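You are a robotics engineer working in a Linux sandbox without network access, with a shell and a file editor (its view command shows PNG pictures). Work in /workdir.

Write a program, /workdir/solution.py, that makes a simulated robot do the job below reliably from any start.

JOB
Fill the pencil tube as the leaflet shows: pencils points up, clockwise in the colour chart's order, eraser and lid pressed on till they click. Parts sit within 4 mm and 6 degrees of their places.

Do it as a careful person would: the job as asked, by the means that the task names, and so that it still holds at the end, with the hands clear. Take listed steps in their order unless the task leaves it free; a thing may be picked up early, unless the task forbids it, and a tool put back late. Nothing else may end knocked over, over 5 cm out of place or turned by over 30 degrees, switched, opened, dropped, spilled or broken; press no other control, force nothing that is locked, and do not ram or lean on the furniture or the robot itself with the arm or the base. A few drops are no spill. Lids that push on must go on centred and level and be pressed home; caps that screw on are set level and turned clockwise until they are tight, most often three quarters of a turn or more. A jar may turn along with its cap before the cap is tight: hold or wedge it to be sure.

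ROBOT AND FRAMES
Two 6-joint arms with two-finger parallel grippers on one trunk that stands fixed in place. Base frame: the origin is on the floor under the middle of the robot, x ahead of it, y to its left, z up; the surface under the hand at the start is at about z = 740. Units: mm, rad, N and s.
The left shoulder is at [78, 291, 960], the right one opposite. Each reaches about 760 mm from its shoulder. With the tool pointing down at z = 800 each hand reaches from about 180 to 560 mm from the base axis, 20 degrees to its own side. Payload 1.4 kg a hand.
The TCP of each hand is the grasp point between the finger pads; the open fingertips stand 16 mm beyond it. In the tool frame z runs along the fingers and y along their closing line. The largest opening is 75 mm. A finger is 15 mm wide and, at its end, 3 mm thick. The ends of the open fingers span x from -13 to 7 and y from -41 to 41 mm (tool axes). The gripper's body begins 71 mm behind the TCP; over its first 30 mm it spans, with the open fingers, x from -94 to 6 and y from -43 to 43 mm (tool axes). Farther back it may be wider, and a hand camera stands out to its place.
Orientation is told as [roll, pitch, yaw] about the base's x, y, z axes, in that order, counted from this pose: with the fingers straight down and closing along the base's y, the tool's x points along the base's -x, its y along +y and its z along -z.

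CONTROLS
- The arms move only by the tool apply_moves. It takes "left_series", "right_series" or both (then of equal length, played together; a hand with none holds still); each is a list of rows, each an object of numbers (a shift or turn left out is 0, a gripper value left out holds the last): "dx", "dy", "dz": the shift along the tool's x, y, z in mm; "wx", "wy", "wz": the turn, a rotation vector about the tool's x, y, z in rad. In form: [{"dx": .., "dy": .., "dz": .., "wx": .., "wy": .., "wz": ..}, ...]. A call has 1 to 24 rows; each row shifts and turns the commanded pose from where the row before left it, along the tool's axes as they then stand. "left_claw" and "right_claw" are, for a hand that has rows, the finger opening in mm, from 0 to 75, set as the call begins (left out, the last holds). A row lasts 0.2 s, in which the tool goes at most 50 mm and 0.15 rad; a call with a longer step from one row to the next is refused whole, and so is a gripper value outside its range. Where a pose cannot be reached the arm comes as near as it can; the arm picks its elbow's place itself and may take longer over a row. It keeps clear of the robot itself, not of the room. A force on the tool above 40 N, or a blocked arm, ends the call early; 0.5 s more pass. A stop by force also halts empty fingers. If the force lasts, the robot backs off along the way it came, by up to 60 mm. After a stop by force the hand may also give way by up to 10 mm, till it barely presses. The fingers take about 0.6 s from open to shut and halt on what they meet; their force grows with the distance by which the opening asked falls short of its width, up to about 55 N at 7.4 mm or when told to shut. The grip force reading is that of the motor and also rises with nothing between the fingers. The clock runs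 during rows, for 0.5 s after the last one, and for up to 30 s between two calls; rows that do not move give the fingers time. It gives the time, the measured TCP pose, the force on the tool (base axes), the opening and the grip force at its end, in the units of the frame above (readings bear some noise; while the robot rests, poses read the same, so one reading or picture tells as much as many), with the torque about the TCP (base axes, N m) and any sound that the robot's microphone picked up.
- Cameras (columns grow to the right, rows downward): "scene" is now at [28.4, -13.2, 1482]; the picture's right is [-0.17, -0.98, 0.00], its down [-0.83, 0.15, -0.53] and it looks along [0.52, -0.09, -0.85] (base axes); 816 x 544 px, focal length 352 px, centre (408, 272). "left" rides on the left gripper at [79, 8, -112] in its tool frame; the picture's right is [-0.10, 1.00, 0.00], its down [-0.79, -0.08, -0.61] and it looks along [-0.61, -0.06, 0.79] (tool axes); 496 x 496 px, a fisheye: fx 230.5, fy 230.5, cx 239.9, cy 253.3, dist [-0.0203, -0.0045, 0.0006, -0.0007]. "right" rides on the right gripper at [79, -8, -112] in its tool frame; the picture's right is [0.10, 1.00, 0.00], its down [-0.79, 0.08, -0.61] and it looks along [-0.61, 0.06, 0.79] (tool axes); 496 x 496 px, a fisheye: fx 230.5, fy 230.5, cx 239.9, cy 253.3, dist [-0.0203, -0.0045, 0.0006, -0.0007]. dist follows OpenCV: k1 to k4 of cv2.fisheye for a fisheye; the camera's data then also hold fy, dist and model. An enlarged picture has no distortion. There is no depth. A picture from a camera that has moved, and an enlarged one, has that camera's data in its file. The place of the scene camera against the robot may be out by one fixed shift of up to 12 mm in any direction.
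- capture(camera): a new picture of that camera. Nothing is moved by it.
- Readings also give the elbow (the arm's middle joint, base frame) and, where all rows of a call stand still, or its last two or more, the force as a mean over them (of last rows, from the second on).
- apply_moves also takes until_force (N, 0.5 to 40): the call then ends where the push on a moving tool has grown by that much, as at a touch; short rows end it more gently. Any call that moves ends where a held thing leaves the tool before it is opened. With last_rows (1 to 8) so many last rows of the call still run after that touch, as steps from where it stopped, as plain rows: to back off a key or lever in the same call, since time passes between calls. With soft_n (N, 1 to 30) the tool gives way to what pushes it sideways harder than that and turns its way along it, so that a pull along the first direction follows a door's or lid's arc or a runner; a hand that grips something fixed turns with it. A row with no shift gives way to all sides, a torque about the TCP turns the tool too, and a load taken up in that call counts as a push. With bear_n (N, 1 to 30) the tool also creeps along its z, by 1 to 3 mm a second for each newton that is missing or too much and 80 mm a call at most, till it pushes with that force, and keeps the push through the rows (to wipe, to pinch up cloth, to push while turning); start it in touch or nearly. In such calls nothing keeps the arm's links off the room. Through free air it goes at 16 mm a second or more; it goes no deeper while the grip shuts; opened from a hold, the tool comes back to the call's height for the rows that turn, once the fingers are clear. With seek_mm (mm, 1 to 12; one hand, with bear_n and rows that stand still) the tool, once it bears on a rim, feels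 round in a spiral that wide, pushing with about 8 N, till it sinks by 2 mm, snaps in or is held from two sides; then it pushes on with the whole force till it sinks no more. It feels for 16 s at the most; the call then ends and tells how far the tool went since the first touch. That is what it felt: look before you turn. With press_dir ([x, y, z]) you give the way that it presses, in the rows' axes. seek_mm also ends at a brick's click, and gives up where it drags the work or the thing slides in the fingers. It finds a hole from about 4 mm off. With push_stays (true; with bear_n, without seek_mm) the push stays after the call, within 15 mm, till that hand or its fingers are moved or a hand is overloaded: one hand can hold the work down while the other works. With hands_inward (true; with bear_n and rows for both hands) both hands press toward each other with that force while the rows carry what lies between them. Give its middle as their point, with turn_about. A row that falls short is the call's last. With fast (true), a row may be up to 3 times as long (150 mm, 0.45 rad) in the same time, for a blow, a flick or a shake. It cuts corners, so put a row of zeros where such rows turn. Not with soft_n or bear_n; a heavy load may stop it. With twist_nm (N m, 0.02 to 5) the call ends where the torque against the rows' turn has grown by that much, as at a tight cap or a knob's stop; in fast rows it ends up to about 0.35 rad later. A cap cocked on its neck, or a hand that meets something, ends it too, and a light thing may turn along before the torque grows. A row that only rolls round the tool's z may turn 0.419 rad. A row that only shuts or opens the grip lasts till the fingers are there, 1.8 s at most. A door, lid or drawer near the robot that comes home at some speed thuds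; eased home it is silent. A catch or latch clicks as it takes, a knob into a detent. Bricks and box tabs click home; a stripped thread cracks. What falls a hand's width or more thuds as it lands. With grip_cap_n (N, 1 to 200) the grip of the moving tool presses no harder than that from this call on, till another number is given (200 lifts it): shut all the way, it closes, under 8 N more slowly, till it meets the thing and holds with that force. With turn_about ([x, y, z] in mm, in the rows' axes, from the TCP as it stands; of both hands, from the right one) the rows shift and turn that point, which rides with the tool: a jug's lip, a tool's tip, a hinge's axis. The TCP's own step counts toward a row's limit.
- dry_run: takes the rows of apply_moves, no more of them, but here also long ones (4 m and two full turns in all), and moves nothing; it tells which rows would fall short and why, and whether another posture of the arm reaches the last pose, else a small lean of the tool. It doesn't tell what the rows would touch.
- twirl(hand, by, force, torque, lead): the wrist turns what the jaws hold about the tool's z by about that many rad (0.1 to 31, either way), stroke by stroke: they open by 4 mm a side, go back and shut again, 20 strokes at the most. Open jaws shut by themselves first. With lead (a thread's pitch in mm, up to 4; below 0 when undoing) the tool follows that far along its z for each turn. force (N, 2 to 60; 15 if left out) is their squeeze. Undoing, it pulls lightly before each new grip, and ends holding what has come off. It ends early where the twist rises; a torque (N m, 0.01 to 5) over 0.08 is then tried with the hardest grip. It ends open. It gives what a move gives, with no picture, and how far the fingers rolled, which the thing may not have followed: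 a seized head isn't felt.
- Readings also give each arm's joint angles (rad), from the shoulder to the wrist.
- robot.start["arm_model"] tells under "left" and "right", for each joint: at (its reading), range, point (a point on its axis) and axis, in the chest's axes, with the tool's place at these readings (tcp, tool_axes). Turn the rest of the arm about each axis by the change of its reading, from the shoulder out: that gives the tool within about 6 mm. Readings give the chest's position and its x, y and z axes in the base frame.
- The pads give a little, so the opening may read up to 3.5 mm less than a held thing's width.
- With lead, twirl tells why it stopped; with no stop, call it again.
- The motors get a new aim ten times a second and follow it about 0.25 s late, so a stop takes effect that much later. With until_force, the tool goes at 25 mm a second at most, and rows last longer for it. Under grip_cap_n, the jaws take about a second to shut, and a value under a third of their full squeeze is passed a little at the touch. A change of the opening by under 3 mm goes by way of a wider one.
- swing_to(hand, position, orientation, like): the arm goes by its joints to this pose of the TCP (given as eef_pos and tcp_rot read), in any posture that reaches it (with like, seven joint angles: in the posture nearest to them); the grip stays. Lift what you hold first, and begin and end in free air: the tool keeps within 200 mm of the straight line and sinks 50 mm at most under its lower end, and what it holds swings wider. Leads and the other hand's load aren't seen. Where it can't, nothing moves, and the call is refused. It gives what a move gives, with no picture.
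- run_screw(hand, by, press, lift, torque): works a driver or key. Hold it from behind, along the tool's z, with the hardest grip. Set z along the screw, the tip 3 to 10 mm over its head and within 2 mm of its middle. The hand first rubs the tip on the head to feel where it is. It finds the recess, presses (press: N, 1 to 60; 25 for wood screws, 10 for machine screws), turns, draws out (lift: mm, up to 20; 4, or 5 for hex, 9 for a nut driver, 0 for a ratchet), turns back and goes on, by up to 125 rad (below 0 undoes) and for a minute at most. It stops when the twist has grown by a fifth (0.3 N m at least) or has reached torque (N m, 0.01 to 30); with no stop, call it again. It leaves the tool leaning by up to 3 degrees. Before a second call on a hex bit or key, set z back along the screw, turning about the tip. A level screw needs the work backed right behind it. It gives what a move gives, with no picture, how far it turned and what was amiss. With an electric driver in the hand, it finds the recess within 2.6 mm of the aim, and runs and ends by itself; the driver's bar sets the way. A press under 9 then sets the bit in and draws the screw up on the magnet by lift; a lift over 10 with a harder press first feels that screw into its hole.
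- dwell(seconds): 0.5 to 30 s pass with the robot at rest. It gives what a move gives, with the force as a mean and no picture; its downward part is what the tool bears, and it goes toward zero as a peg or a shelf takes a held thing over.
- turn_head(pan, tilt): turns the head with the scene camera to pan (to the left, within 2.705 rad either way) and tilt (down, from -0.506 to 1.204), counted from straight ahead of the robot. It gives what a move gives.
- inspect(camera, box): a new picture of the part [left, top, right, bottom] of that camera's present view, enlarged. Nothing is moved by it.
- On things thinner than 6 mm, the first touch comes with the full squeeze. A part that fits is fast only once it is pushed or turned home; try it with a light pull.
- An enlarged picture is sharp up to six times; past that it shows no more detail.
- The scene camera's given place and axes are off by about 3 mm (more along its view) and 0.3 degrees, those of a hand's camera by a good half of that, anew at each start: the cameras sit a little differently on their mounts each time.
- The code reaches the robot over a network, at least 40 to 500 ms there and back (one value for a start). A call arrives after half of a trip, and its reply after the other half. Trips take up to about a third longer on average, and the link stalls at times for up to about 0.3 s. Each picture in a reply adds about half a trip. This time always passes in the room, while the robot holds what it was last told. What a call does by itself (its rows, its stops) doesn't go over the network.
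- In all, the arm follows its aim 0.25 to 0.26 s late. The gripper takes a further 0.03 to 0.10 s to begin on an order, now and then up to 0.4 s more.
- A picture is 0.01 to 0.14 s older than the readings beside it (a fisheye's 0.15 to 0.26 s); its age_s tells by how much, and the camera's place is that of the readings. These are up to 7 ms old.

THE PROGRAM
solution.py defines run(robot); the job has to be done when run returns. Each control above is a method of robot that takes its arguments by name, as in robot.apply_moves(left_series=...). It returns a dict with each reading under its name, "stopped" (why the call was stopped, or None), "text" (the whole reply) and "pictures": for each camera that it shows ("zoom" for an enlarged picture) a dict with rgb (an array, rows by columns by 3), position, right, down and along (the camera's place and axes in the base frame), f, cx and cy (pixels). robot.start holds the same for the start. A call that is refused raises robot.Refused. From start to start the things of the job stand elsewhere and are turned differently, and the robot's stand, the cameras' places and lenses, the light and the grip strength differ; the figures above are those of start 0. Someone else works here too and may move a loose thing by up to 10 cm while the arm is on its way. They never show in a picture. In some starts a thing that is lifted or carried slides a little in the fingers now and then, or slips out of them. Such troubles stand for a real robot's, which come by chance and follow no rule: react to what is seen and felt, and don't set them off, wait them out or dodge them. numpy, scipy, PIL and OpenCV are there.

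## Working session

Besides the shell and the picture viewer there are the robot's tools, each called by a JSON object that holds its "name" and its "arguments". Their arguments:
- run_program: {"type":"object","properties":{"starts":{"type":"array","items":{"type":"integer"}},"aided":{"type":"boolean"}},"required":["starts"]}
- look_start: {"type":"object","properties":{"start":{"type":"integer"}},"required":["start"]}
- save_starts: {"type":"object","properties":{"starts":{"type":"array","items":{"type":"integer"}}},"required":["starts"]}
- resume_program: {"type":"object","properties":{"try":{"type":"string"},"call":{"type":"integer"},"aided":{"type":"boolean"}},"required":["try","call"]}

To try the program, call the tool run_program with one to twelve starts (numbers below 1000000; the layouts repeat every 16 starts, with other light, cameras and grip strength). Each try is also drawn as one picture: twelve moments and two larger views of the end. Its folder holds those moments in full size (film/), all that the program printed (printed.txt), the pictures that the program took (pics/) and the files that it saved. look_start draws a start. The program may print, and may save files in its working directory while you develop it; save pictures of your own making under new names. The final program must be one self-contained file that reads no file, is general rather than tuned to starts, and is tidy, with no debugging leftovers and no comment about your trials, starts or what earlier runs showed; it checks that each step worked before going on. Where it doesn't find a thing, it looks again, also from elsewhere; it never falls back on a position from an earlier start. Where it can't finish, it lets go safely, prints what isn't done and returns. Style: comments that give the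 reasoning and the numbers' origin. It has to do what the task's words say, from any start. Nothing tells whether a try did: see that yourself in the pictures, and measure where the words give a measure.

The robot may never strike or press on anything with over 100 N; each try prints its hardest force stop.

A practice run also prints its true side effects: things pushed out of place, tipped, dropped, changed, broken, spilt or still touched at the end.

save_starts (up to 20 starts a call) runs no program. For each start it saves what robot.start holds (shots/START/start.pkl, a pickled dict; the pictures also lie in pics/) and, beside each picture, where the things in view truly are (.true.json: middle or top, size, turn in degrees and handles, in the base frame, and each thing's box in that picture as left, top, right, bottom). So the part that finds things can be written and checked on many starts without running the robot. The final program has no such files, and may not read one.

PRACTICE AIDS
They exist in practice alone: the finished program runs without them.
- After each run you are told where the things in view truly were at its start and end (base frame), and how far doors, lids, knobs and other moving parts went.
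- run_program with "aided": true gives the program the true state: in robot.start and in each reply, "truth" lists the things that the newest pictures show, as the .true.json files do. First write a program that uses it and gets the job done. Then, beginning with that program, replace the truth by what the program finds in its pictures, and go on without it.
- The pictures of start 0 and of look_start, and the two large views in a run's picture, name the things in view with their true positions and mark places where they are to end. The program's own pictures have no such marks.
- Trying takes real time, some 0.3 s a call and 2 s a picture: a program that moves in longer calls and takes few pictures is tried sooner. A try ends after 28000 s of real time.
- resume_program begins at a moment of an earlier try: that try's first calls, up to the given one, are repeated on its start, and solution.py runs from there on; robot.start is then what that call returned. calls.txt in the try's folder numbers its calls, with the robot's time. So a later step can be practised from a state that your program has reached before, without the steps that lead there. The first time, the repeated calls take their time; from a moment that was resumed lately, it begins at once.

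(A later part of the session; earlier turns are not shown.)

```bash
cd /workdir/dev; cat parts/4_world.py
```

```text
# ------------------------------------------------------------------ the estimate

def spread(shift, turn):
    """Standard deviations of a twist, each half given as one number or as three."""
    return np.concatenate([np.broadcast_to(shift, 3), np.broadcast_to(turn, 3)]).astype(float)


# What is left of an arm's error beyond its base and joint offsets, and over how much
# joint travel (rad) that rest changes; fitted to hand pictures of parts at known places.
PLAY, PLAY_TRAVEL = spread(1.5, 0.005), 0.6
# No single picture is trusted beyond this, for the errors of the shapes and of the edges.
FIT_FLOOR = spread(0.12, 0.002)
# Neighbouring edge points err alike, so a whole outline counts as so many free points at most.
FREE_POINTS = 32

TRAY_RIM = 10.0  # the trays are not tracked, so everything keeps above their rims
TRUNK_MARGIN = 15.0  # an aim leads the hand by up to 7 mm, and steering strays as far again

Fit = namedtuple("Fit", "name camera quality paint count twist covariance prior gain start")


class World:
    """Kalman filter over a tree of frames: arms, tools, cameras and parts.

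    Each frame is its parent's pose times a nominal offset times a small unknown twist.
    A tool's nominal offset comes from the joint readings plus unknown joint offsets.
    """

    def __init__(self, arms, pictures):
        self.arms = arms
        names = ["scene", *SHAPES] + [side + piece for side in arms
                                      for piece in ("", " base", " joints", " tool")]
        self.slot = {name: slice(6 * k, 6 * k + 6) for k, name in enumerate(names)}
        self.state = np.zeros(6 * len(names))
        self.covariance = np.zeros((len(self.state),) * 2)
        self.parent, self.offset = {}, {}
        # Camera errors are the task's figures; the arms' were fitted to hand pictures.
        self.attach("scene", None, pictures["scene"].pose, spread(6, 0.006))
        for side, arm in arms.items():
            self.attach(side + " base", None, arm.shoulder, spread(4, 0.018))
            self.attach(side + " joints", None, np.eye(4), spread(0.022, 0.022))
            self.attach(side + " tool", side + " base", np.eye(4), PLAY)
            # A held part shows a hand camera's sideways error. Its other shifts hardly show, and
            # left as free they would soak up the arm's sag, so that the fingers miss their aim.
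            self.attach(side, side + " tool", pictures[side].pose, spread((1.7, 0.7, 0.7), 0.003))
            self.offset[side] = inverse(arm.shoulder @ chain(arm.q)[-1]) @ pictures[side].pose

    @property
    def parts(self):
        return [name for name in SHAPES if self.knows(name)]

    def knows(self, name):
        return name is None or (name in self.parent and self.knows(self.parent[name]))

    def pose(self, name):
        if name is None:
            return np.eye(4)
        if name.endswith(" tool"):
            return self.links(self.arms[name[:-5]])[-1]
        return self.pose(self.parent[name]) @ self.offset[name] @ from_twist(self.state[self.slot[name]])

    def relative(self, name, other):
        return inverse(self.pose(other)) @ self.pose(name)

    def links(self, arm, q=None):
        """True poses of an arm's links and tool at its present or at other joint readings."""
        base = self.pose(arm.side + " base")
        angles = (arm.q if q is None else q) + self.state[self.slot[arm.side + " joints"]]
        poses = [base @ link for link in chain(angles)]
        poses[-1] = poses[-1] @ from_twist(self.state[self.slot[arm.side + " tool"]])
        return poses

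    def joints(self, arm, pose):
        """The joint readings at which the tool truly has this pose, or None."""
        play = from_twist(self.state[self.slot[arm.side + " tool"]])
        q = joints_for(inverse(self.pose(arm.side + " base")) @ pose @ inverse(play))
        return None if q is None else q - self.state[self.slot[arm.side + " joints"]]

    def joint_motions(self, arm, about=ZERO):
        """The twist about a point that each joint gives the tool, as columns."""
        links = np.array(self.links(arm)[:6])
        axes = np.einsum("kij,kj->ki", links[:, :3, :3], AXES)
        return np.hstack([np.cross(axes, about - links[:, :3, 3]), axes]).T

    def sensitivity(self, name):
        """How a frame moves, as a twist about the base's origin, with each unknown."""
        if name is None:
            return np.zeros((6, len(self.state)))
        matrix = self.sensitivity(self.parent[name])
        matrix[:, self.slot[name]] = adjoint(self.pose(name))
        if name.endswith(" tool"):
            matrix[:, self.slot[name[:-5] + " joints"]] = self.joint_motions(self.arms[name[:-5]])
        return matrix

    def doubt(self, name, other):
        """Covariance of a frame's pose against another's, in its own axes, and its sensitivity."""
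        matrix = adjoint(inverse(self.pose(name))) @ (self.sensitivity(name) - self.sensitivity(other))
        return matrix @ self.covariance @ matrix.T, matrix

    def attach(self, name, parent, pose, deviations, about=None):
        """Start a frame afresh at a pose, riding on parent."""
        slot = self.slot[name]
        self.parent[name], self.offset[name] = parent, inverse(self.pose(parent)) @ pose
        self.state[slot] = self.covariance[slot] = self.covariance[:, slot] = 0
        self.loosen(name, deviations, about)

    def loosen(self, name, deviations, about=None):
        """Allow for an unseen motion, told in the frame's own axes or in those of about."""
        root = np.diag(deviations)
        if about is not None:
            root = adjoint(inverse(self.pose(name)) @ about) @ root
        self.covariance[self.slot[name], self.slot[name]] += root @ root.T

    def forget(self, name):
        self.parent.pop(name, None)

    def travelled(self, arm, step):
        """An arm has moved: what was known of its play fades."""
        kept, slot = np.exp(-np.linalg.norm(step) / PLAY_TRAVEL), self.slot[arm.side + " tool"]
        self.state[slot] *= kept
        self.covariance[slot] *= kept
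        self.covariance[:, slot] *= kept
        self.loosen(arm.side + " tool", PLAY * np.sqrt(1 - kept ** 2))
        # The first joint has 0.003 rad of backlash each way, which its reading does not show.
        self.loosen(arm.side + " joints", np.eye(6)[0] * min(abs(step[0]), 0.002))

    # -- what is in the way

    def pieces(self, arm, q=None, opening=None):
        """Poses and hulls of an arm's pieces."""
        links = self.links(arm, q)
        half = (arm.width if opening is None else opening) / 2
        return ([(links[k], hull) for k, hull in PIECES]
                + [(links[-1] @ frame(Y * side * half), hull) for side, hull in FINGERS.items()])

    def obstacles(self, arm, ignore=()):
        """Points on the parts and on the other arm, which an arm has to keep away from."""
        points = [carry(self.pose(name), SHAPES[name].skin) for name in self.parts
                  if name != arm.holds and name not in ignore]
        for other in self.arms.values():
            if other is not arm:
                points += [carry(pose, hull.skin) for pose, hull in self.pieces(other)]
        return np.vstack(points)

    def clearance(self, arm, q, obstacles, opening=None, coarse=True):
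        """The least distance of an arm from the obstacles, the table and the trunk.

        Coarse moves also have to keep the load clear, and the fingertips off the table.
        """
        pieces = self.pieces(arm, q, opening)[2:]
        faces = np.vstack([hull.faces @ inverse(pose) for pose, hull in pieces])
        gaps = (obstacles @ faces[:, :3].T + faces[:, 3]).reshape(len(obstacles), len(pieces), -1).max(-1)
        low = [carry(pose, hull.skin)[:, 2].min() for pose, hull in pieces[:None if coarse else -2]]
        gap = min(gaps.min(), min(low) - TABLE - TRAY_RIM, arm.trunk_gap(q) - TRUNK_MARGIN)
        if arm.holds and coarse:
            shape = SHAPES[arm.holds]
            pose = self.links(arm, q)[-1] @ self.relative(arm.holds, arm.side + " tool")
            gap = min(gap, shape.distance(carry(inverse(pose), obstacles)),
                      carry(pose, shape.skin)[:, 2].min() - TABLE - TRAY_RIM)
        return gap

    def blinds(self, camera):
        """A test for points that the robot or another part hides from a camera."""
        eye, faces = self.pose(camera)[:3, 3], []
        for arm in self.arms.values():
            margin = 1.5 if arm.side == camera else 4  # a hand's own fingers are known best
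            faces += [hull.faces @ inverse(pose) - [0, 0, 0, margin] for pose, hull in self.pieces(arm)]
        faces = np.array([f for f in faces if (f @ [*eye, 1]).max() > 0])  # not the camera's own case
        at_eye = faces @ [*eye, 1]
        parts = {name: inverse(self.pose(name)) for name in self.parts}

        def hidden(points, own):
            at_point = np.einsum("hfk,nk->nhf", faces[..., :3], points) + faces[..., 3]
            crossing = at_point / (at_point - at_eye + 1e-9)
            enters = np.where(at_point > 0, np.where(at_eye > 0, 2, crossing), 0).max(-1)
            leaves = np.where(at_eye > 0, np.where(at_point > 0, -1, crossing), 1).min(-1)
            mask = (enters < leaves).any(-1)
            for name, back in parts.items():
                if name != own:
                    mask |= SHAPES[name].hides(carry(back, points), carry(back, eye), 0.8)
            return mask
        return hidden

    # -- measuring

    def sight(self, picture, name, pose, hidden):
        """A test for the points of a part at a pose (camera's axes) that a picture can show."""
        placed = self.pose(picture.camera) @ pose
        return lambda points: picture.shows(carry(pose, points)) & ~hidden(carry(placed, points), name)

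    def visible(self, picture, name, pose, hidden):
        """The outline and the paint of a part at a pose, as far as a picture can show them."""
        shape, eye, seen = SHAPES[name], inverse(pose)[:3, 3], self.sight(picture, name, pose, hidden)
        outline = shape.outline(eye)
        keep = seen(outline.points) & ~shape.hides(outline.points, eye, -0.5)
        paints = [(colour, spots[seen(spots)]) for colour, spots in shape.paints]
        return Outline(*(a[keep] for a in outline)), paints

    def fit(self, picture, name):
        """Fit a part's outline to a picture without changing the estimate; None if out of sight."""
        start = self.relative(name, picture.camera)
        prior, matrix = self.doubt(name, picture.camera)
        prior += np.diag(FIT_FLOOR ** 2)
        hidden, upright_pencil = self.blinds(picture.camera), name in PENCILS and stands(self.pose(name))
        outline, paints = self.visible(picture, name, start, hidden)
        if len(outline.points) < 10:
            return None
        twist = Template(picture, start, outline, paints).search(prior)
        pose, foot = start @ from_twist(twist), None
        own_load = self.parent[name] == picture.camera + " tool"
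        # The foot is mistaken once it is in its hole (93 mm up) or, from the head, among the pencils.
        if upright_pencil and self.pose(name)[2, 3] > TABLE + (95 if own_load else 200):
            foot = pencil_foot(picture, pose, self.sight(picture, name, pose, hidden))
        if upright_pencil and own_load and not foot:
            return None  # it can only slip in the plane that this camera sees edge on
        foot_slope, foot_offset = foot or (np.zeros(6), 0)
        # The seventh unknown is a swelling of the whole outline, by blur or by a pencil's roll.
        unknown, stiffness = np.append(twist, 0), np.zeros((7, 7))
        stiffness[:6, :6] = np.linalg.inv(prior)
        for reach, foot_weight in ((3.0, 20), (2.0, 0.5)):  # at first the foot overrules all edges
            pose = start @ from_twist(unknown[:6])
            outline, paints = self.visible(picture, name, pose, hidden)
            if len(outline.points) < 10:
                return None
            pixels, normals, shifts, swelling = in_picture(picture, pose, outline)
            per_mm = np.linalg.norm(shifts[:, :3], axis=1).mean()
            loose, tolerance = SHAPES[name].loose_edge, 0.6 + 0.08 * per_mm
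            stiffness[6, 6] = 1 / (loose ** 2 + (0.1 / per_mm) ** 2)
            swollen = pixels + normals * (swelling * unknown[6])[:, None]
            offsets, clearness = picture.edges_near(swollen, normals, reach + (0.1 + loose) * per_mm)
            slopes = np.vstack([np.column_stack([shifts, swelling]), [*foot_slope, 0]])
            wanted = np.append(offsets + slopes[:-1] @ unknown, foot_offset + foot_slope @ twist)
            for widening in (3, 2, 1.4, 1, 1):
                misses = (wanted - slopes @ unknown)[:-1] / (tolerance * widening)
                weights = clearness / (1 + misses ** 2) ** 2
                weights = np.append(weights / (1 + weights.sum() / FREE_POINTS), foot_weight)
                normal = stiffness + slopes.T * weights @ slopes / tolerance ** 2
                unknown = np.linalg.solve(normal, slopes.T * weights @ wanted / tolerance ** 2)
        quality = np.mean(clearness * (abs(wanted - slopes @ unknown)[:-1] < 1.3 * tolerance))
        colour, spots = paints[0]
        paint = picture.like(colour, carry(pose, spots)).mean() if len(spots) else 0.25
        if upright_pencil and len(spots) > 2:  # its neighbours have the same outline
            quality *= np.interp(picture.share(name, carry(pose, spots)), (0.05, 0.2), (0.4, 1))
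        elif self.parent[name] is None:  # a loose thing may be mistaken for another
            quality *= np.interp(paint, (0, 0.25), (0.5, 1))
        if foot and unknown @ stiffness @ unknown > 5 ** 2:  # it ends where it cannot
            quality = 0
        gain = self.covariance @ matrix.T @ stiffness[:6, :6]
        return Fit(name, picture.camera, quality, paint, len(pixels), unknown[:6],
                   np.linalg.inv(normal)[:6, :6], prior, gain, start)

    def accept(self, fit):
        """Take a fit into the estimate. A second step makes up for the curvature of large turns."""
        matrix = self.doubt(fit.name, fit.camera)[1]
        goal = fit.start @ from_twist(matrix @ fit.gain @ fit.twist)
        self.state += fit.gain @ fit.twist
        self.state += fit.gain @ twist_of(inverse(self.relative(fit.name, fit.camera)) @ goal)
        self.covariance -= fit.gain @ (fit.prior - fit.covariance) @ fit.gain.T
        self.covariance = (self.covariance + self.covariance.T) / 2
```

```bash
cd /workdir/dev; cat parts/5_rig.py; sed -n 1,32p parts/6_find.py; sed -n 60,200p parts/6_find.py
```

```text
# ------------------------------------------------------------------ moving and looking

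# The share of an outline found on edges: true fits give 0.6 to 0.95, false ones less.
GOOD_FIT, SURE_FIT = 0.5, 0.6
# By how much a joint that is moved misses its goal (rad); the first one has backlash too.
STEER_SCATTER = np.array([0.0030, 0.0012, 0.0016, 0.0012, 0.0012, 0.0012])
JOINT_SETS = np.array(list(itertools.product((0, 1), repeat=6)))


def allowance(within, turn=0.12):
    """The miss that may be left: sideways, in height, in lean and in turn about the upright."""
    lean = min(0.012 * within, turn)
    return np.array([within, within, max(within, 2), lean, lean, turn])


class Rig:
    """The robot's controls, kept in step with the estimate."""

    def __init__(self, robot):
        self.robot = robot
        self.arms = {side: Arm(side, robot.start) for side in ("left", "right")}
        self.views = {name: Picture(name, data) for name, data in robot.start["pictures"].items()}
        self.world = World(self.arms, self.views)
        self.mounts = {side: [] for side in self.arms}  # how cameras' and tools' readings differ
        self.clicks = 0

    def tool(self, arm):
        return self.world.pose(arm.side + " tool")

    def listen(self, reply):
        heard = str(reply.get("heard"))
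        self.clicks += "snap" in heard or "click" in heard
        return reply

    def note(self, reply):
        """Take in the readings of a reply."""
        self.listen(reply)
        for arm in self.arms.values():
            before = arm.q
            arm.read(reply)
            self.world.travelled(arm, arm.q - before)

    def anchor(self, arm, aim):
        """Set the robot's commanded pose outright, as rows can only shift it from where it is."""
        pose = arm.shoulder @ chain(aim)[-1] @ frame(turn=-Y * np.pi)
        arm.aim = aim
        with suppress(self.robot.Refused):
            self.note(self.robot.swing_to(
                hand=arm.side, position=pose[:3, 3].tolist(), like=arm.posture,
                orientation=Rotation.from_matrix(pose[:3, :3]).as_euler("xyz").tolist()))

    def play(self, arm, aims, still=1, **options):
        """Take an arm's aim through joint angles, a row each. Tells why, if it was cut short."""
        rows = arm.rows_through(aims) + [{}] * still
        if len(aims):
            arm.aim, arm.parked = aims[-1], False
        for first in range(0, len(rows), 24):
            options[arm.side + "_series"] = rows[first:first + 24]
            try:
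                reply = self.robot.apply_moves(**options)
                self.note(reply)
                why = reply["stopped"] or next((key for key in reply if "out of reach" in key), None)
            except self.robot.Refused as refusal:
                why = f"refused ({refusal})"
            if why:  # a stop changes what both arms are commanded to
                for each in self.arms.values():
                    self.anchor(each, each.q)
                return why
        return None

    def drive(self, arm, waypoints, stride, moved=np.ones(6), extra=np.zeros(6), **options):
        """Move the joints through waypoints, each aim leading its joint by friction and lag."""
        path, here = [], arm.q
        for waypoint in waypoints:
            path += between(here, waypoint, stride)
            here = waypoint
        steps = np.diff([arm.q, *path, path[-1]], axis=0)
        way = np.where(abs(steps[-2]) > 1e-6, np.sign(steps[-2]), 0) * moved
        # A joint that is to stay gets its aim eased toward the middle of its friction.
        middle = (arm.slack[1] - arm.slack[-1]) / 2
        rest = middle + 0.6 * np.clip(arm.aim - arm.q - middle - extra, -FRICTION, FRICTION)
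        leads = np.where(way != 0, arm.ahead(steps[:-1]), rest) + extra + WRIST_LEAD * steps[1:]
        aims = []
        for aim in np.clip(path + leads, LOWER + 0.005, UPPER - 0.005):
            aims += between(aims[-1] if aims else arm.aim, aim, 49, 0.149)
        arm.last_way = np.where(way != 0, way, arm.last_way)
        return self.play(arm, aims, **options)

    def travel(self, arm, goal, **options):
        """Go to joint angles through free air, drawing the hand up and back where that is needed."""
        obstacles = self.world.obstacles(arm)
        ends = [self.world.clearance(arm, q, obstacles) for q in (arm.q, goal)]
        routes = []
        for lifts in sorted(itertools.product((0, 0.15, 0.35, 0.6), repeat=2), key=sum):
            # Leaning the upper arm back lifts the hand; the wrist takes back most of the tilt.
            vias = [np.clip(q + lift * np.array([0, -1, 0, 0.6, 0, 0]), LOWER + 0.05, UPPER - 0.05)
                    for q, lift in zip((arm.q, goal), lifts) if lift]
            route = [arm.q, *vias, goal]
            path = [q for a, b in zip(route, route[1:]) for q in between(a, b, 30)]
            # 35 mm cover the lag and the cut corners; next to the ends their own gap must do.
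            wanted = [min(35, ends[0] + 4 * k, ends[1] + 4 * (len(path) - 1 - k)) for k in range(len(path))]
            gap = min(self.world.clearance(arm, q, obstacles) - want for q, want in zip(path, wanted))
            routes.append((gap - 6 * sum(lifts), gap, route[1:]))  # a detour has to gain something
            if gap > -1:
                break
        _, gap, best = max(routes, key=lambda route: route[0])
        if gap < -25:
            raise Setback(f"the {arm.side} arm found no free way")
        arm.unlearn()
        if why := self.drive(arm, best, 42, still=3, **options):
            raise Setback(f"the {arm.side} arm was stopped: {why}")

    def park(self, arm, swing=0.9):
        """Fold an arm away to its own side, where it hides nothing."""
        goal = np.array([swing * arm.outward, -0.35, 1.95, 0.8, 0, 0])
        if abs(goal - arm.q).max() > 0.15:
            self.travel(arm, goal)
            self.anchor(arm, arm.aim)  # hundreds of rows add up to some thousandths of a rad
        arm.parked = True

    def relax(self, arm):
        """Bring the aims back to within the joints' friction, so that the hand pushes no more."""
        self.drive(arm, [arm.q], 10, np.zeros(6))

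    def miss(self, arm, goal, point, q=None):
        """What a point of the tool and the tool's turn lack of a goal pose, in the base's axes."""
        tool = self.world.links(arm, q)[-1]
        return np.concatenate([carry(goal, point) - carry(tool, point), twist_of(goal @ inverse(tool))[3:]])

    def steer(self, arm, goal, point, allowed, stride, push=None):
        """One step toward a goal pose, weighing the miss at a point of the tool by what is allowed.

        Every joint that moves adds its own scatter, so the step uses just the set of joints that
        promises the least miss. In touch with something, push (N) leans the aims downward as well.
        """
        motions = self.world.joint_motions(arm, carry(self.tool(arm), point))
        scaled, miss = motions / allowed[:, None], self.miss(arm, goal, point) / allowed
        solvers = np.linalg.pinv(scaled * JOINT_SETS[:, None, :])
        steps = solvers @ miss
        scatter = STEER_SCATTER * np.where(steps * arm.last_way > 0, 1, 1.5) * JOINT_SETS
        cost = ((miss - steps @ scaled.T) ** 2).sum(1) + (scatter ** 2 * (scaled ** 2).sum(0)).sum(1)
        choice = 1 + np.argmin(cost[1:])
        step = steps[choice]
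        step = step + solvers[choice] @ (self.miss(arm, goal, point, arm.q + step) / allowed)
        # Falling a little short is better than going too far, as turning back scatters more.
        step = (step - np.clip(0.15 * step, -0.002, 0.002)) * JOINT_SETS[choice]
        if room_left(arm.q + step) < 0:
            raise Setback(f"the {arm.side} arm is at the end of its reach")
        extra = -(push or 0) * motions[2] / 1000 / STIFFNESS
        still = int(abs(step).max() > 0.004)
        if why := self.drive(arm, [arm.q + step], stride, JOINT_SETS[choice], extra, still=still):
            raise Setback(f"the {arm.side} arm was stopped: {why}")
        if push is None:
            arm.learn(step)

    def glide(self, arm, goal, point, within, turn=0.12, stride=14, leg=45):
        """Steer along a straight line, leg by leg, until the point is within so many mm."""
        allowed, tries = allowance(within, turn), 6
        while tries > 0:
            miss = self.miss(arm, goal, point)
            if max(np.linalg.norm((miss / allowed)[:2]), abs(miss / allowed)[2:].max()) < 1:
                return
            share = 1 / np.ceil(np.linalg.norm(miss[:3]) / leg + 1e-9)
            tries -= 1 if share == 1 else 0.2
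            self.steer(arm, shifted(goal, (share - 1) * miss[:3]), point, allowed, stride)
        if np.linalg.norm(self.miss(arm, goal, point)[:3]) > 2 * within + 3:
            raise Setback(f"the {arm.side} hand was held up")

    def claw(self, arm, opening, squeeze=200):
        """Set the fingers and give them time; told to shut, they hold with squeeze newtons."""
        arm.opening = opening
        rows = 5 if opening == 0 else 2  # under a cap the fingers take a second to shut
        self.play(arm, [], still=rows, grip_cap_n=squeeze, **{arm.side + "_claw": opening})

    def picture(self, camera, points, margin):
        """A new picture, enlarged so that it holds these points even if they are margin mm off."""
        points = carry(inverse(self.world.pose(camera)), points)
        return self.enlarged(camera, self.box(self.views[camera], points, margin))

    def enlarged(self, camera, box):
        """A new picture of a box of the view, or of the whole view if there is no box."""
        if box is None:
            data = self.listen(self.robot.capture(camera=camera))["pictures"][camera]
        else:
            reply = self.robot.inspect(camera=camera, box=[int(v) for v in box])
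            data = self.listen(reply)["pictures"]["zoom"]
        picture = Picture(camera, data, self.views[camera].wood)
        if camera == "scene":
            self.world.offset[camera] = picture.pose
        else:  # the picture's pose is a newer reading of the arm than the last reply
            arm, mounts = self.arms[camera], self.mounts[camera]
            seat = inverse(arm.shoulder) @ picture.pose
            mounts.append(twist_of(inverse(chain(arm.q)[-1] @ self.world.offset[camera]) @ seat))
            mount = self.world.offset[camera] @ from_twist(np.median(mounts, axis=0))
            arm.q = joints_for(seat @ inverse(mount))
        return picture

    @staticmethod
    def box(view, points, margin):
        """The part of a view to enlarge for points (camera's axes) that may be margin mm off."""
        points = points[view.shows(points)]
        if not len(points):
            return None
        pixels = view.project(points)
        pad = 3 + margin * view.focal / np.linalg.norm(points, axis=1).min()
        low, high = pixels.min(0) - pad, pixels.max(0) + pad
        least = view.size / 6 if view.fisheye is None else 50  # past six times nothing is gained
        half = np.minimum(np.maximum(high - low, least), view.size) / 2
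        middle = np.clip((low + high) / 2, half, view.size - half)
        # A fisheye's box is enlarged only if its corners lie within 63 degrees (247 pixels).
        for _ in range(12):
            if view.fisheye is None or np.linalg.norm(abs(middle - view.centre) + half) < 247:
                return [*(middle - half), *(middle + half)]
            middle, half = middle - unit(middle - view.centre), half - half / half.max()
        return None

    def look(self, camera, names, focus=None):
        """Measure parts in one picture. Per part: True if seen, False if not there, None if hidden."""
        world = self.world
        if focus is None:
            focus = np.vstack([carry(world.pose(name), SHAPES[name].skin) for name in names])
        margin = 2.5 * np.sqrt(np.diag(world.doubt(names[0], camera)[0])[:3].max())
        picture, seen = self.picture(camera, focus, margin), {}
        for name in reversed(names):  # the first one last, when what hides it has been placed
            world.loosen(name, FIT_FLOOR / 2)  # the same view again is no fresh evidence
            fit = world.fit(picture, name)
            seen[name] = fit and bool(fit.quality > GOOD_FIT)
            if seen[name]:
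                world.accept(fit)
        return seen


# ------------------------------------------------------------------ finding parts

RACK = 761.4  # height of a pencil's axis in the tray's racks

# A place where a part may be: the poses to try there, how far off they may be (told in the
# axes of place, which is a pose as well), and the camera that saw it.
Guess = namedtuple("Guess", "score place poses deviations camera")


def lying(middle, axis, length):
    """The pose of a part that lies with its middle at a point; its x is upright."""
    return along(middle - axis * length / 2, axis, np.cross(Z, axis))


def best_shift(world, picture, name, pose, shifts, fresh):
    """The best of some shifts of a part from a pose, as its score and the shifted pose."""
    shape, back = SHAPES[name], inverse(world.pose(picture.camera))
    colour, spots = shape.paints[0]
    spots = carry(pose, spots) + shifts[:, None]
    likely = picture.like(colour, carry(back, spots)).mean(1) > 0.15
    shifts = shifts[likely & (fresh(spots).mean(1) > 0.4) if fresh else likely]
    if not len(shifts):
        return 0, pose
    eye = inverse(back @ pose)[:3, 3]
    outline = shape.outline(eye)
    keep = ~shape.hides(outline.points, eye, -0.5) & ~outline.spins.any(1)
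    template = Template(picture, back @ pose, Outline(*(a[keep] for a in outline)), shape.paints)
    scores = template.scores(np.hstack([shifts @ pose[:3, :3], 0 * shifts]), 2 if fresh else 1)
    return scores.max(), shifted(pose, shifts[scores.argmax()])



def pencil_guesses(world, picture, name, fresh):
    """Where a picture shows a bar of a pencil's colour and length, in the racks or anywhere."""
    back = inverse(world.pose(picture.camera))

    def like(points):
        return picture.like(name, carry(back, points))

    def bar(points, way):
        aside = 9 * np.cross(Z, way)
        return like(points) - np.maximum(like(points + aside), like(points - aside))

    spots = table_grid(3) + Z * (10 if fresh else RACK - TABLE)
    spots = spots[picture.shows(carry(back, spots))]
    spots = spots[(like(spots) > 0.15) & (fresh(spots) if fresh else True)]
    # Only thin things count: the colour must fade on two opposite sides.
    thin = np.max([bar(spots, way) for way in circle(1, 0, 8)[:4]], axis=0)
    spots = spots[np.argsort(-thin)[:300]]
    ways = circle(1, 0, 180)[:90]
    runs = np.linspace(-74, 74, 12)[:, None] * ways[:, None]
    scores = bar(spots[:, None, None] + runs, ways[:, None]).mean(-1)
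    paint = np.pad(np.ones(79), 6, constant_values=-1) / 79  # 157 mm of colour and none beyond
    deviations = (spread((9, 7, 8), (0.04, 0.08, 0.02)) if fresh  # it may lean on something
                  else spread((0.5, 4, 5), (0.03, 0.004, 0.02)))
    for k in np.argsort(-scores.max(1))[:40]:
        way = ways[scores[k].argmax()]
        line = spots[k] + np.arange(-168, 169, 2)[:, None] * way
        matches = np.convolve(bar(line, way) * picture.shows(carry(back, line)), paint, "same")
        middle = line[matches.argmax()]
        poses = [lying(middle, axis, 157) for axis in (way, -way)]
        yield Guess(matches.max(), lying(middle, way, 0), poses, deviations, picture.camera)


def pointed(picture, pose):
    """How far the stretch where a pencil's cone should be stands out from both its sides.

    That is 1.5 or more at a point, and 0.5 or less beyond a blunt end.
    """
    cone = carry(pose, np.array(on_axis(*range(159, 174))))
    aside = 4.5 * unit(np.cross(pose[:3, 2], cone))
    pixels = picture.project(np.array([cone, cone + aside, cone - aside]))
    here, *sides = colour_features(picture.sample(pixels) / picture.wood)
    return np.linalg.norm(sides - here, axis=-1).min(0).mean()


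class Finder:
    """Searches the whole table for parts whose place is not known."""

    def __init__(self, rig):
        self.rig, self.world = rig, rig.world
        self.first_view, self.last_places = None, {}

    def begin(self):
        """Find all parts as they are laid out, and keep the view for telling changes later."""
        self.first_view = self.rig.enlarged("scene", None)
        self.find(list(SHAPES), self.survey())

    def changes(self):
        """A test for points at which the head sees something else than it did at first."""
        view, back = self.rig.enlarged("scene", None), inverse(self.world.pose("scene"))
        gaps = np.linalg.norm(view.features - self.first_view.features, axis=-1)
        changed = cv2.dilate(cv2.blur(gaps, (2, 2)), np.ones((5, 5))) > 0.6
        return lambda points: changed.T[tuple(view.cells(carry(back, points)))]

    def survey(self):
        """The reachable table from the scene camera, in overlapping enlarged tiles."""
        view = self.rig.views["scene"]
        spots = np.vstack([table_grid(20) + Z * z for z in (0, 120)])
        spots = carry(inverse(self.world.pose("scene")), spots)
        pixels = view.project(spots[view.shows(spots)])
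        tile, low = view.size / 2.5, pixels.min(0)
        high = np.maximum(pixels.max(0) - tile, low)
        counts = np.ceil((high - low) / (tile - 90)).astype(int) + 1  # 90 pixels hold a pencil
        for corner in itertools.product(*map(np.linspace, low, high, counts)):
            yield self.rig.enlarged("scene", [*corner, *(corner + tile)])

    def find(self, names, pictures, fresh=None):
        """Look for parts in pictures, and try the likeliest places until the outline fits at one.

        They are taken to be as laid out, unless fresh tells the points where they may have fallen.
        """
        guesses = {name: [] for name in names}
        for name in names:
            self.world.forget(name)
        for picture in pictures:
            for name in names:
                guessing = pencil_guesses if name in PENCILS else round_guesses
                guesses[name] += guessing(self.world, picture, name, fresh)
        return all([any(self.confirm(name, guess) for guess in self.likeliest(name, guesses[name]))
                    for name in names])

    def likeliest(self, name, guesses):
        """The four best guesses that lie apart. A lost part is likelier near where it was."""
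        def merit(guess):
            place = guess.place[:3, 3]
            return guess.score - min(np.hypot(*(place - self.last_places.get(name, place))[:2]), 200) / 1000
        chosen = []
        for guess in sorted(guesses, key=merit, reverse=True):
            if all(np.linalg.norm((guess.place - other.place)[:3, 3]) > 16 for other in chosen):
                chosen.append(guess)
        return chosen[:4]

    def confirm(self, name, guess):
        """Keep the one of a guess's poses that fits an enlarged picture best, if it fits well."""
        world, options = self.world, []
        skin = np.vstack([carry(pose, SHAPES[name].skin) for pose in guess.poses])
        picture = self.rig.picture(guess.camera, skin, 20)
        for pose in guess.poses:
            world.attach(name, None, pose, guess.deviations, guess.place)
            fit = world.fit(picture, name)
            if fit:
                point = pointed(picture, fit.start @ from_twist(fit.twist)) if name in PENCILS else 0
                options.append((fit.quality + 0.6 * fit.paint + 0.3 * point, pose, fit))
        world.forget(name)
        if options:
            _, pose, fit = max(options, key=lambda option: option[0])
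            if fit.quality > SURE_FIT:
                world.attach(name, None, pose, guess.deviations, guess.place)
                world.accept(fit)
        return world.knows(name)

    def check_ends(self, name, camera):
        """Only from close by does its hole tell the foot of a lying eraser from its top."""
        pose = self.world.pose(name)
        both = [pose, pose @ frame(Z * SHAPES[name].height, X * np.pi)]
        found = self.confirm(name, Guess(1, pose, both, spread(1.5, 0.03), camera))
        if not found or self.world.pose(name)[:3, 2] @ pose[:3, 2] < 0:
            raise Setback(f"the {name} does not lie as it seemed to")

    def search(self, name):
        """Find a part: from the head, and then with each free hand's camera from three places."""
        rig, tiles = self.rig, list(self.survey())
        if self.find([name], tiles, self.changes()) or self.find([name], tiles):
            return
        for arm in rig.arms.values():
            if arm.holds:
                continue
            for swing in (0.35, -0.15, -0.65):
                # The hand is then 300 mm over the table, and its camera looks ahead and down.
                rig.travel(arm, np.array([swing * arm.outward, 0.25, 1.45, 1.44, 0, 0]))
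                if self.find([name], [rig.enlarged(arm.side, None)], lambda points: points[..., 2] > 0):
```

```bash
cd /workdir/dev; head -330 parts/7_job.py
```

```text
# ------------------------------------------------------------------ the job

# base: what a part goes on; seat: the height of its foot there; mouth: the height at which it
# enters; play: how far it can sit off centre; grip: the height of the pads on it; width: its
# width there; opening: of the fingers around it; squeeze and press: newtons for holding it
# and, at the most, for pressing it home (the eraser clicks at about 6 and the lid at 12).
Part = namedtuple("Part", "base seat mouth play grip width opening squeeze press")
PARTS = {"tube": Part("holder", 9.6, 30, 1.0, 50, 57, 75, 12, 0),
         "insert": Part("tube", 3.6, 88, 0.8, 99, 12, 32, 25, 0),
         "eraser": Part("insert", 104, 112, 0.4, 19, 17, 40, 40, 16),
         **dict.fromkeys(PENCILS, Part("insert", 2.8, 79.8, 0.7, 150, 7, 19, 20, 0)),
         "lid": Part("tube", 68.5, 88, 0.4, 108, 58.6, 75, 25, 24)}  # in the leaflet's order
Plan = namedtuple("Plan", "arm grip tilt taking fitting")
HOPELESS = -0.5  # merits of poses run from 1 (roomy) over 0 (touching) to -1 (out of reach)
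POINTS = 178  # the height of the pencils' points in the insert
# Where a pencil changes hands (given by the left hand): here all joints have 0.8 rad to spare.
HANDOVER = np.array([460.0, -17, 1000]), unit(np.array([0.113, -0.782, 0.614]))
PAD = np.array([-3.0, 0, 5])  # the middle of the pads in the tool's axes
# How far a part may shift and turn between the pads, in the tool's axes, as it is taken or carried.
SETTLING = spread((1.5, 0.4, 1.5), (0.012, 0.03, 0.012))
SLIP = spread((1.5, 0.1, 1.5), (0.004, 0.03, 0.004))
# How far the tube and the insert can be nudged within their play.
NUDGE = spread((0.4, 0.4, 0.2), (0.005, 0.005, 0.03))


def gripping(point, heading, tilt):
    """The tool's pose with the middle of its pads at a point."""
    return hand_pose(point, heading, tilt) @ frame(-PAD)


def above_table(grip, gap):
    """A grip, raised if need be so that the fingertips keep a gap from the table."""
    return shifted(grip, Z * max(TABLE + gap - carry(grip, FINGERS[1].skin)[:, 2].min(), 0))


def grip_at(name, pose, tilt, way):
    """The grip on a part at a pose.

    way is the heading if the part stands; if it lies, +1 leans the fingers toward its top and
    -1 toward its foot. A lying pencil is taken 50 mm from its foot, between the tray's racks,
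    and 4 mm high, which keeps the fingertips 5 mm off the tray's floor.
    """
    if name in PENCILS and not stands(pose):
        point = carry(pose, 50 * Z) + 4 * Z
    else:
        point = carry(pose, PARTS[name].grip * Z)
    return above_table(gripping(point, way if stands(pose) else bearing(way * pose[:3, 2]), tilt), -2)


def backed(pose, distance):
    """A tool pose drawn back between the planes of its pads, a little steeper than the fingers."""
    return pose @ frame(-distance * (Z + 0.25 * X))


class Job:
    """The leaflet's steps, each with its checks."""

    def __init__(self, robot):
        self.rig = Rig(robot)
        self.world, self.arms = self.rig.world, list(self.rig.arms.values())
        self.finder = Finder(self.rig)
        self.first_hole, self.pressed = 0, set()
        self.veer = 0  # turns the liked headings, so that a step that keeps failing goes another way

    def other(self, arm):
        return self.arms[arm is self.arms[0]]

    # -- where things go

    def mouth(self, name):
        """Where a part's foot enters its base, in the base's axes."""
        if name in PENCILS:
            return HOLES[(self.first_hole - PENCILS.index(name)) % 10]
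        return Z * PARTS[name].mouth

    def seat(self, name):
        return self.mouth(name) + Z * (PARTS[name].seat - PARTS[name].mouth)

    def foot(self, name):
        """A part's foot as seen from its mouth."""
        return self.world.relative(name, PARTS[name].base)[:3, 3] - self.mouth(name)

    def entered(self, name):
        foot = self.foot(name)
        return foot[2] < 1 and np.hypot(*foot[:2]) < 3.5

    def is_home(self, name):
        """Within 3 mm and 4 degrees of its seat, which leaves the task's bounds a margin.

        A pencil's height is seen to about 3 mm only; one that sticks does so far higher up.
        """
        pose = self.world.relative(name, PARTS[name].base)
        x, y, z = pose[:3, 3] - self.seat(name)
        seated = np.hypot(x, y) < 3 and z < (7 if name in PENCILS else 3)
        upright = pose[2, 2] > np.cos(np.radians(4))
        return seated and upright and (name in self.pressed or not PARTS[name].press)

    def clear_height(self, name):
        """How far above its mouth a part's foot clears all that stands in the tube."""
        return 25 + (POINTS + 4 - PARTS[name].mouth if name in (*PENCILS, "lid") else 0)

    def over(self, arm, height, heading):
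        """The tool's pose that holds its part upright, with the foot at a height above its mouth."""
        name = arm.holds
        foot = self.world.pose(PARTS[name].base) @ frame(self.mouth(name) + Z * height)
        tool = self.world.relative(arm.side + " tool", name)
        return foot @ frame(turn=Z * (heading + np.pi / 2 - bearing((foot @ tool)[:3, 1]))) @ tool

    def on_load(self, arm, height=0):
        """The point of the held part's axis at a height above its foot, in the tool's axes."""
        return carry(self.world.relative(arm.holds, arm.side + " tool"), Z * height)

    def hold(self, arm):
        """Height of the pads on the held part, and the tool's tilt when that stands upright."""
        tool = self.world.relative(arm.side + " tool", arm.holds)
        return carry(tool, PAD)[2], np.arctan2(-tool[2, 0], -tool[2, 2])

    # -- planning

    def reach(self, arm, pose):
        q = self.world.joints(arm, pose)
        if room_left(q) < 0.02:
            raise Setback(f"the {arm.side} arm cannot reach that far")
        return q

    def ease(self, arm, poses, opening, ignore):
        """Up to 1: how much room an arm has at these poses, in its joints and among the parts."""
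        joints = [self.world.joints(arm, pose) for pose in poses]
        if any(q is None for q in joints):
            return -1
        # An elbow at 0.55 rad is only 6 mm from full stretch, which the arm's error may use up.
        room = min(min(room_left(q), q[2] - 0.55) for q in joints)
        if room < 0.08:
            return -1
        obstacles = self.world.obstacles(arm, ignore)
        gap = min(self.world.clearance(arm, q, obstacles, opening, coarse=False) for q in joints)
        return min(room / 0.35, gap / 20, 1)

    def best_heading(self, arm, point, tilt, rise, opening, ignore, liked):
        """The roomiest heading for a grip at a point, the nearer to the liked one the better."""
        def merit(heading):
            grip = gripping(point, heading, tilt)
            poses = [grip, backed(grip, 60), shifted(grip, Z * rise)]
            return self.ease(arm, poses, opening, ignore) - 0.25 * abs(wrap(heading - liked - self.veer))
        headings = bearing(point - arm.shoulder[:3, 3]) + np.linspace(-0.9, 0.9, 13)
        return max((merit(heading), heading) for heading in headings)

    def fitting_heading(self, arm, name, tilt):
        """From which side to fit a part: best across the scene camera's view, for two views."""
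        part = PARTS[name]
        base = carry(self.world.pose(part.base), self.mouth(name) * [1, 1, 0])
        liked = bearing(base - self.world.pose("scene")[:3, 3]) - arm.outward * 1.1
        low = POINTS + 18 if name in PENCILS else part.seat + part.grip
        high = part.mouth + part.grip + self.clear_height(name)
        return self.best_heading(arm, base + Z * low, tilt, high - low, part.opening,
                                 [name, part.base, *PENCILS], liked)

    def picking_heading(self, arm, name, tilt):
        point = carry(self.world.pose(name), Z * PARTS[name].grip)
        return self.best_heading(arm, point, tilt, 40, PARTS[name].opening, [name, PARTS[name].base],
                                 bearing(point - arm.shoulder[:3, 3]))

    def fitting_tilt(self, arm, name):
        """The merit and the tilt of the grip that suits the fitting best."""
        return max((self.fitting_heading(arm, name, tilt)[0] - 0.5 * abs(tilt - 0.8), tilt)
                   for tilt in (0.8, 0.95, 1.1, 1.25))

    def suits(self, arm):
        """Whether the job can go on from the hold that an arm has on its part."""
        name, (height, tilt) = arm.holds, self.hold(arm)
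        if name in PENCILS and height < 100:
            return tilt > 0 and self.fitting_tilt(self.other(arm), name)[0] > HOPELESS
        return self.entered(name) or self.fitting_heading(arm, name, tilt)[0] > HOPELESS

    def grip_on(self, name, tilt, way):
        """The grip on a part where it is now."""
        return grip_at(name, self.world.pose(name), tilt, way)

    def ease_at(self, arm, name, grip):
        ignore = PENCILS if name in PENCILS else [name]
        return self.ease(arm, [grip, backed(grip, 65)], PARTS[name].opening, ignore)

    def plans(self, name):
        """The ways to take a loose part: arm, grip, and the merits of taking and of fitting it."""
        for arm in self.arms:
            if stands(self.world.pose(name)):
                for tilt in (0.45, 0.6, 0.75, 0.9, 1.05, 1.2):
                    merit, heading = self.picking_heading(arm, name, tilt)
                    yield Plan(arm, partial(self.grip_on, name, tilt, heading), tilt,
                               merit, self.fitting_heading(arm, name, tilt)[0])
                continue
            # A pencil has to change hands, as no wrist can both take it and stand it up. A round
            # part that has fallen over is taken with the fingers leaning back, to be stood up.
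            handed = name in PENCILS and self.fitting_tilt(self.other(arm), name)[0]
            # In other grips than these the fingers' backs would meet the insert's wide body.
            for tilt, way in (itertools.product((0, 0.2, 0.45, 0.6, 0.75), (1, -1)) if name in PENCILS
                              else ((-0.5, 1), (-0.35, 1), (0, 1), (0.2, 1), (0.8, -1), (0.95, -1))):
                grip, fitting = partial(self.grip_on, name, tilt, way), -1
                if way > 0 and name in PENCILS:
                    fitting = handed
                elif way > 0 > tilt:
                    tilt += np.pi / 2
                    fitting = self.fitting_heading(arm, name, tilt)[0]
                yield Plan(arm, grip, tilt, self.ease_at(arm, name, grip()), fitting)

    def bare_places(self, arm, taker, tilt, picture):
        """Tool poses at a tilt that put the load on bare wood, with how well taker can take it there."""
        name, world = arm.holds, self.world
        held, back = world.relative(name, arm.side + " tool"), inverse(world.pose("scene"))
        for spot, heading in itertools.product(table_grid(40), np.linspace(-2, 2, 11)):
            grip = gripping(spot, heading, tilt)
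            skin = carry(grip @ held, SHAPES[name].skin)
            grip = above_table(shifted(grip, Z * (TABLE - skin[:, 2].min())), 0)
            around = (skin[::3, None] * [1, 1, 0] + circle(35, TABLE, 6)).reshape(-1, 3)
            if np.percentile(picture.like("wood", carry(back, around)), 2) < 0.25:
                continue
            placing = self.ease_at(arm, name, grip)
            if placing > 0:
                again = ((0.6, bearing(spot - taker.shoulder[:3, 3])) if stands(grip @ held)
                         else (0.6 if name in PENCILS else -0.5, 1))
                taking = self.ease_at(taker, name, grip_at(name, grip @ held, *again))
                yield min(placing, taking) - abs(spot[1]) / 2000 - abs(heading) / 20, grip

    def bare_place(self, arm, taker):
        """The tool's pose for putting its load down: standing if it can be, and else lying."""
        picture, tilt = self.rig.enlarged("scene", None), self.hold(arm)[1]
        for lean in (tilt, tilt - np.sign(tilt) * np.pi / 2)[arm.holds in PENCILS:]:
            if options := list(self.bare_places(arm, taker, lean, picture)):
                return max(options, key=lambda option: option[0])[1]
        raise Setback(f"there is no room to put the {arm.holds} down")

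    # -- measuring

    def see(self, camera, name):
        if not self.rig.look(camera, [name])[name]:
            raise Setback(f"the {camera} camera does not show the {name} where it was")

    def see_load(self, arm, cameras):
        """Measure how the held part sits in the fingers now; it may have slid on the way."""
        for widening in (2, 6):
            self.world.loosen(arm.holds, widening * SLIP, self.rig.tool(arm))
            if any(self.rig.look(camera, [arm.holds])[arm.holds] for camera in cameras):
                return
        raise Setback(f"the {arm.holds} is not seen in the hand")

    def gauge(self, arm, cameras, slip):
        """Measure the held part together with its base; gives the foot's place from the mouth.

        If one of them is not where it should be, both cameras look again with more leeway.
        """
        name, world = arm.holds, self.world
        base = PARTS[name].base
        names = [name, base] if base == "holder" else [name, base, world.parent[base]]
        skin, sunk = SHAPES[name].skin, max(-self.foot(name)[2], 0)
        rim = circle(40, 30, 12) if base == "holder" else circle(29, 76, 12)
        near_mouth = skin[(skin[:, 2] > sunk - 10) & (skin[:, 2] < sunk + 45)]
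        focus = np.vstack([carry(world.pose(name), near_mouth), carry(world.pose(base), rim)])
        for widening in (0, 1.5, 6):
            world.loosen(name, max(slip, widening) * SLIP, self.rig.tool(arm))
            if widening:
                world.loosen(base, NUDGE)
            looks = [self.rig.look(camera, names, focus) for camera in cameras]
            based = any(seen[base] or (base == "insert" and seen["tube"]) for seen in looks)
            verdicts = [seen[name] for seen in looks]
            # A part that is merely hidden keeps its estimate, as does a round one in its mouth.
            if based and (False not in verdicts or (widening and any(verdicts))
                          or (name not in PENCILS and self.entered(name))):
                return self.foot(name)
            cameras = [arm.side, "scene"]
        raise Setback(f"the {name} has slid in the fingers" if based else f"the {base} is not where it was")

    def follow_turn(self):
        """The holes look alike every 36 degrees, so the pencils in them tell how the insert is turned."""
        world = self.world
        seated = [name for name in PENCILS if world.knows(name) and world.parent[name] == "insert"]
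        if not seated:
            return
        insert = world.pose("insert")
        picture = self.rig.picture("scene", carry(insert, np.vstack([HOLES, HOLES + 80 * Z])), 10)
        view = world.relative("insert", "scene")
        shaft = np.vstack([circle(2, z, 4) for z in range(30, 71, 10)])

        def merit(turn):
            return sum(picture.share(name, carry(view @ frame(turn=Z * turn), self.mouth(name) + shaft))
                       for name in seated) - 0.2 * abs(turn)
        turn = max(np.radians(np.arange(-180, 180, 3)), key=merit)
        if abs(turn) > 0.12:  # less than that is within this measure's scatter
            world.attach("insert", "tube", insert @ frame(turn=Z * turn), NUDGE + spread(0, (0, 0, 0.05)))

    # -- single actions

    def take(self, arm, name, grip, opening):
        """Close in on a part and grip it. grip() gives the tool's pose from the newest estimate."""
        rig, world, part = self.rig, self.world, PARTS[name]
        turn = 0.025 if name in PENCILS else 0.12  # the pads must lie along a pencil
        unsure = np.sqrt(np.trace(world.doubt(name, arm.side)[0][:3, :3])) > 8
        arm.opening = opening
        ready = self.reach(arm, backed(grip(), 110 if unsure else 65))
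        rig.travel(arm, ready, **{arm.side + "_claw": opening})
        for distance, within, stride in ((60, 6, 14), (24, 2.5, 14), (0, 1.8, 7))[0 if unsure else 1:]:
            self.see(arm.side, name)
            if name == "eraser" and distance == 0 and not stands(world.pose(name)):
                self.finder.check_ends(name, arm.side)
            rig.glide(arm, above_table(backed(grip(), distance), 5), PAD, within, turn, stride)
        rig.look(arm.side, [name])  # the fingers may hide it by now
        rig.glide(arm, above_table(grip(), 5), PAD, 2.2, turn)
        if above_table(grip(), 3)[2, 3] > grip()[2, 3]:
            self.lower(arm, grip())
        rig.claw(arm, 0, part.squeeze)
        if not -5 < arm.width - part.width < 2.5:
            raise Setback(f"the fingers shut to {arm.width:.0f} mm on the {name}")
        arm.holds = name
        pose, tool = world.pose(name), rig.tool(arm)
        at_pads = carry(pose, Z * carry(inverse(pose), carry(tool, PAD))[2])
        centred = shifted(pose, -tool[:3, 1] * carry(inverse(tool), at_pads)[1])
        world.attach(name, arm.side + " tool", centred, SETTLING, tool)

    def lift(self, arm, height):
        self.rig.glide(arm, shifted(self.rig.tool(arm), Z * height), PAD, 8)

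    def lower(self, arm, pose):
        """Go down to a pose in short steps, or until the table bears the fingers or their load."""
        rig = self.rig
        for _ in range(5):
            height = rig.tool(arm)[2, 3] - pose[2, 3]
            rig.steer(arm, shifted(pose, Z * max(height - 4, 0)), PAD, allowance(1.5, 0.03), 4, 0.5)
            if not 1 < rig.tool(arm)[2, 3] - pose[2, 3] < height - 1.2:
                break
        rig.relax(arm)
```

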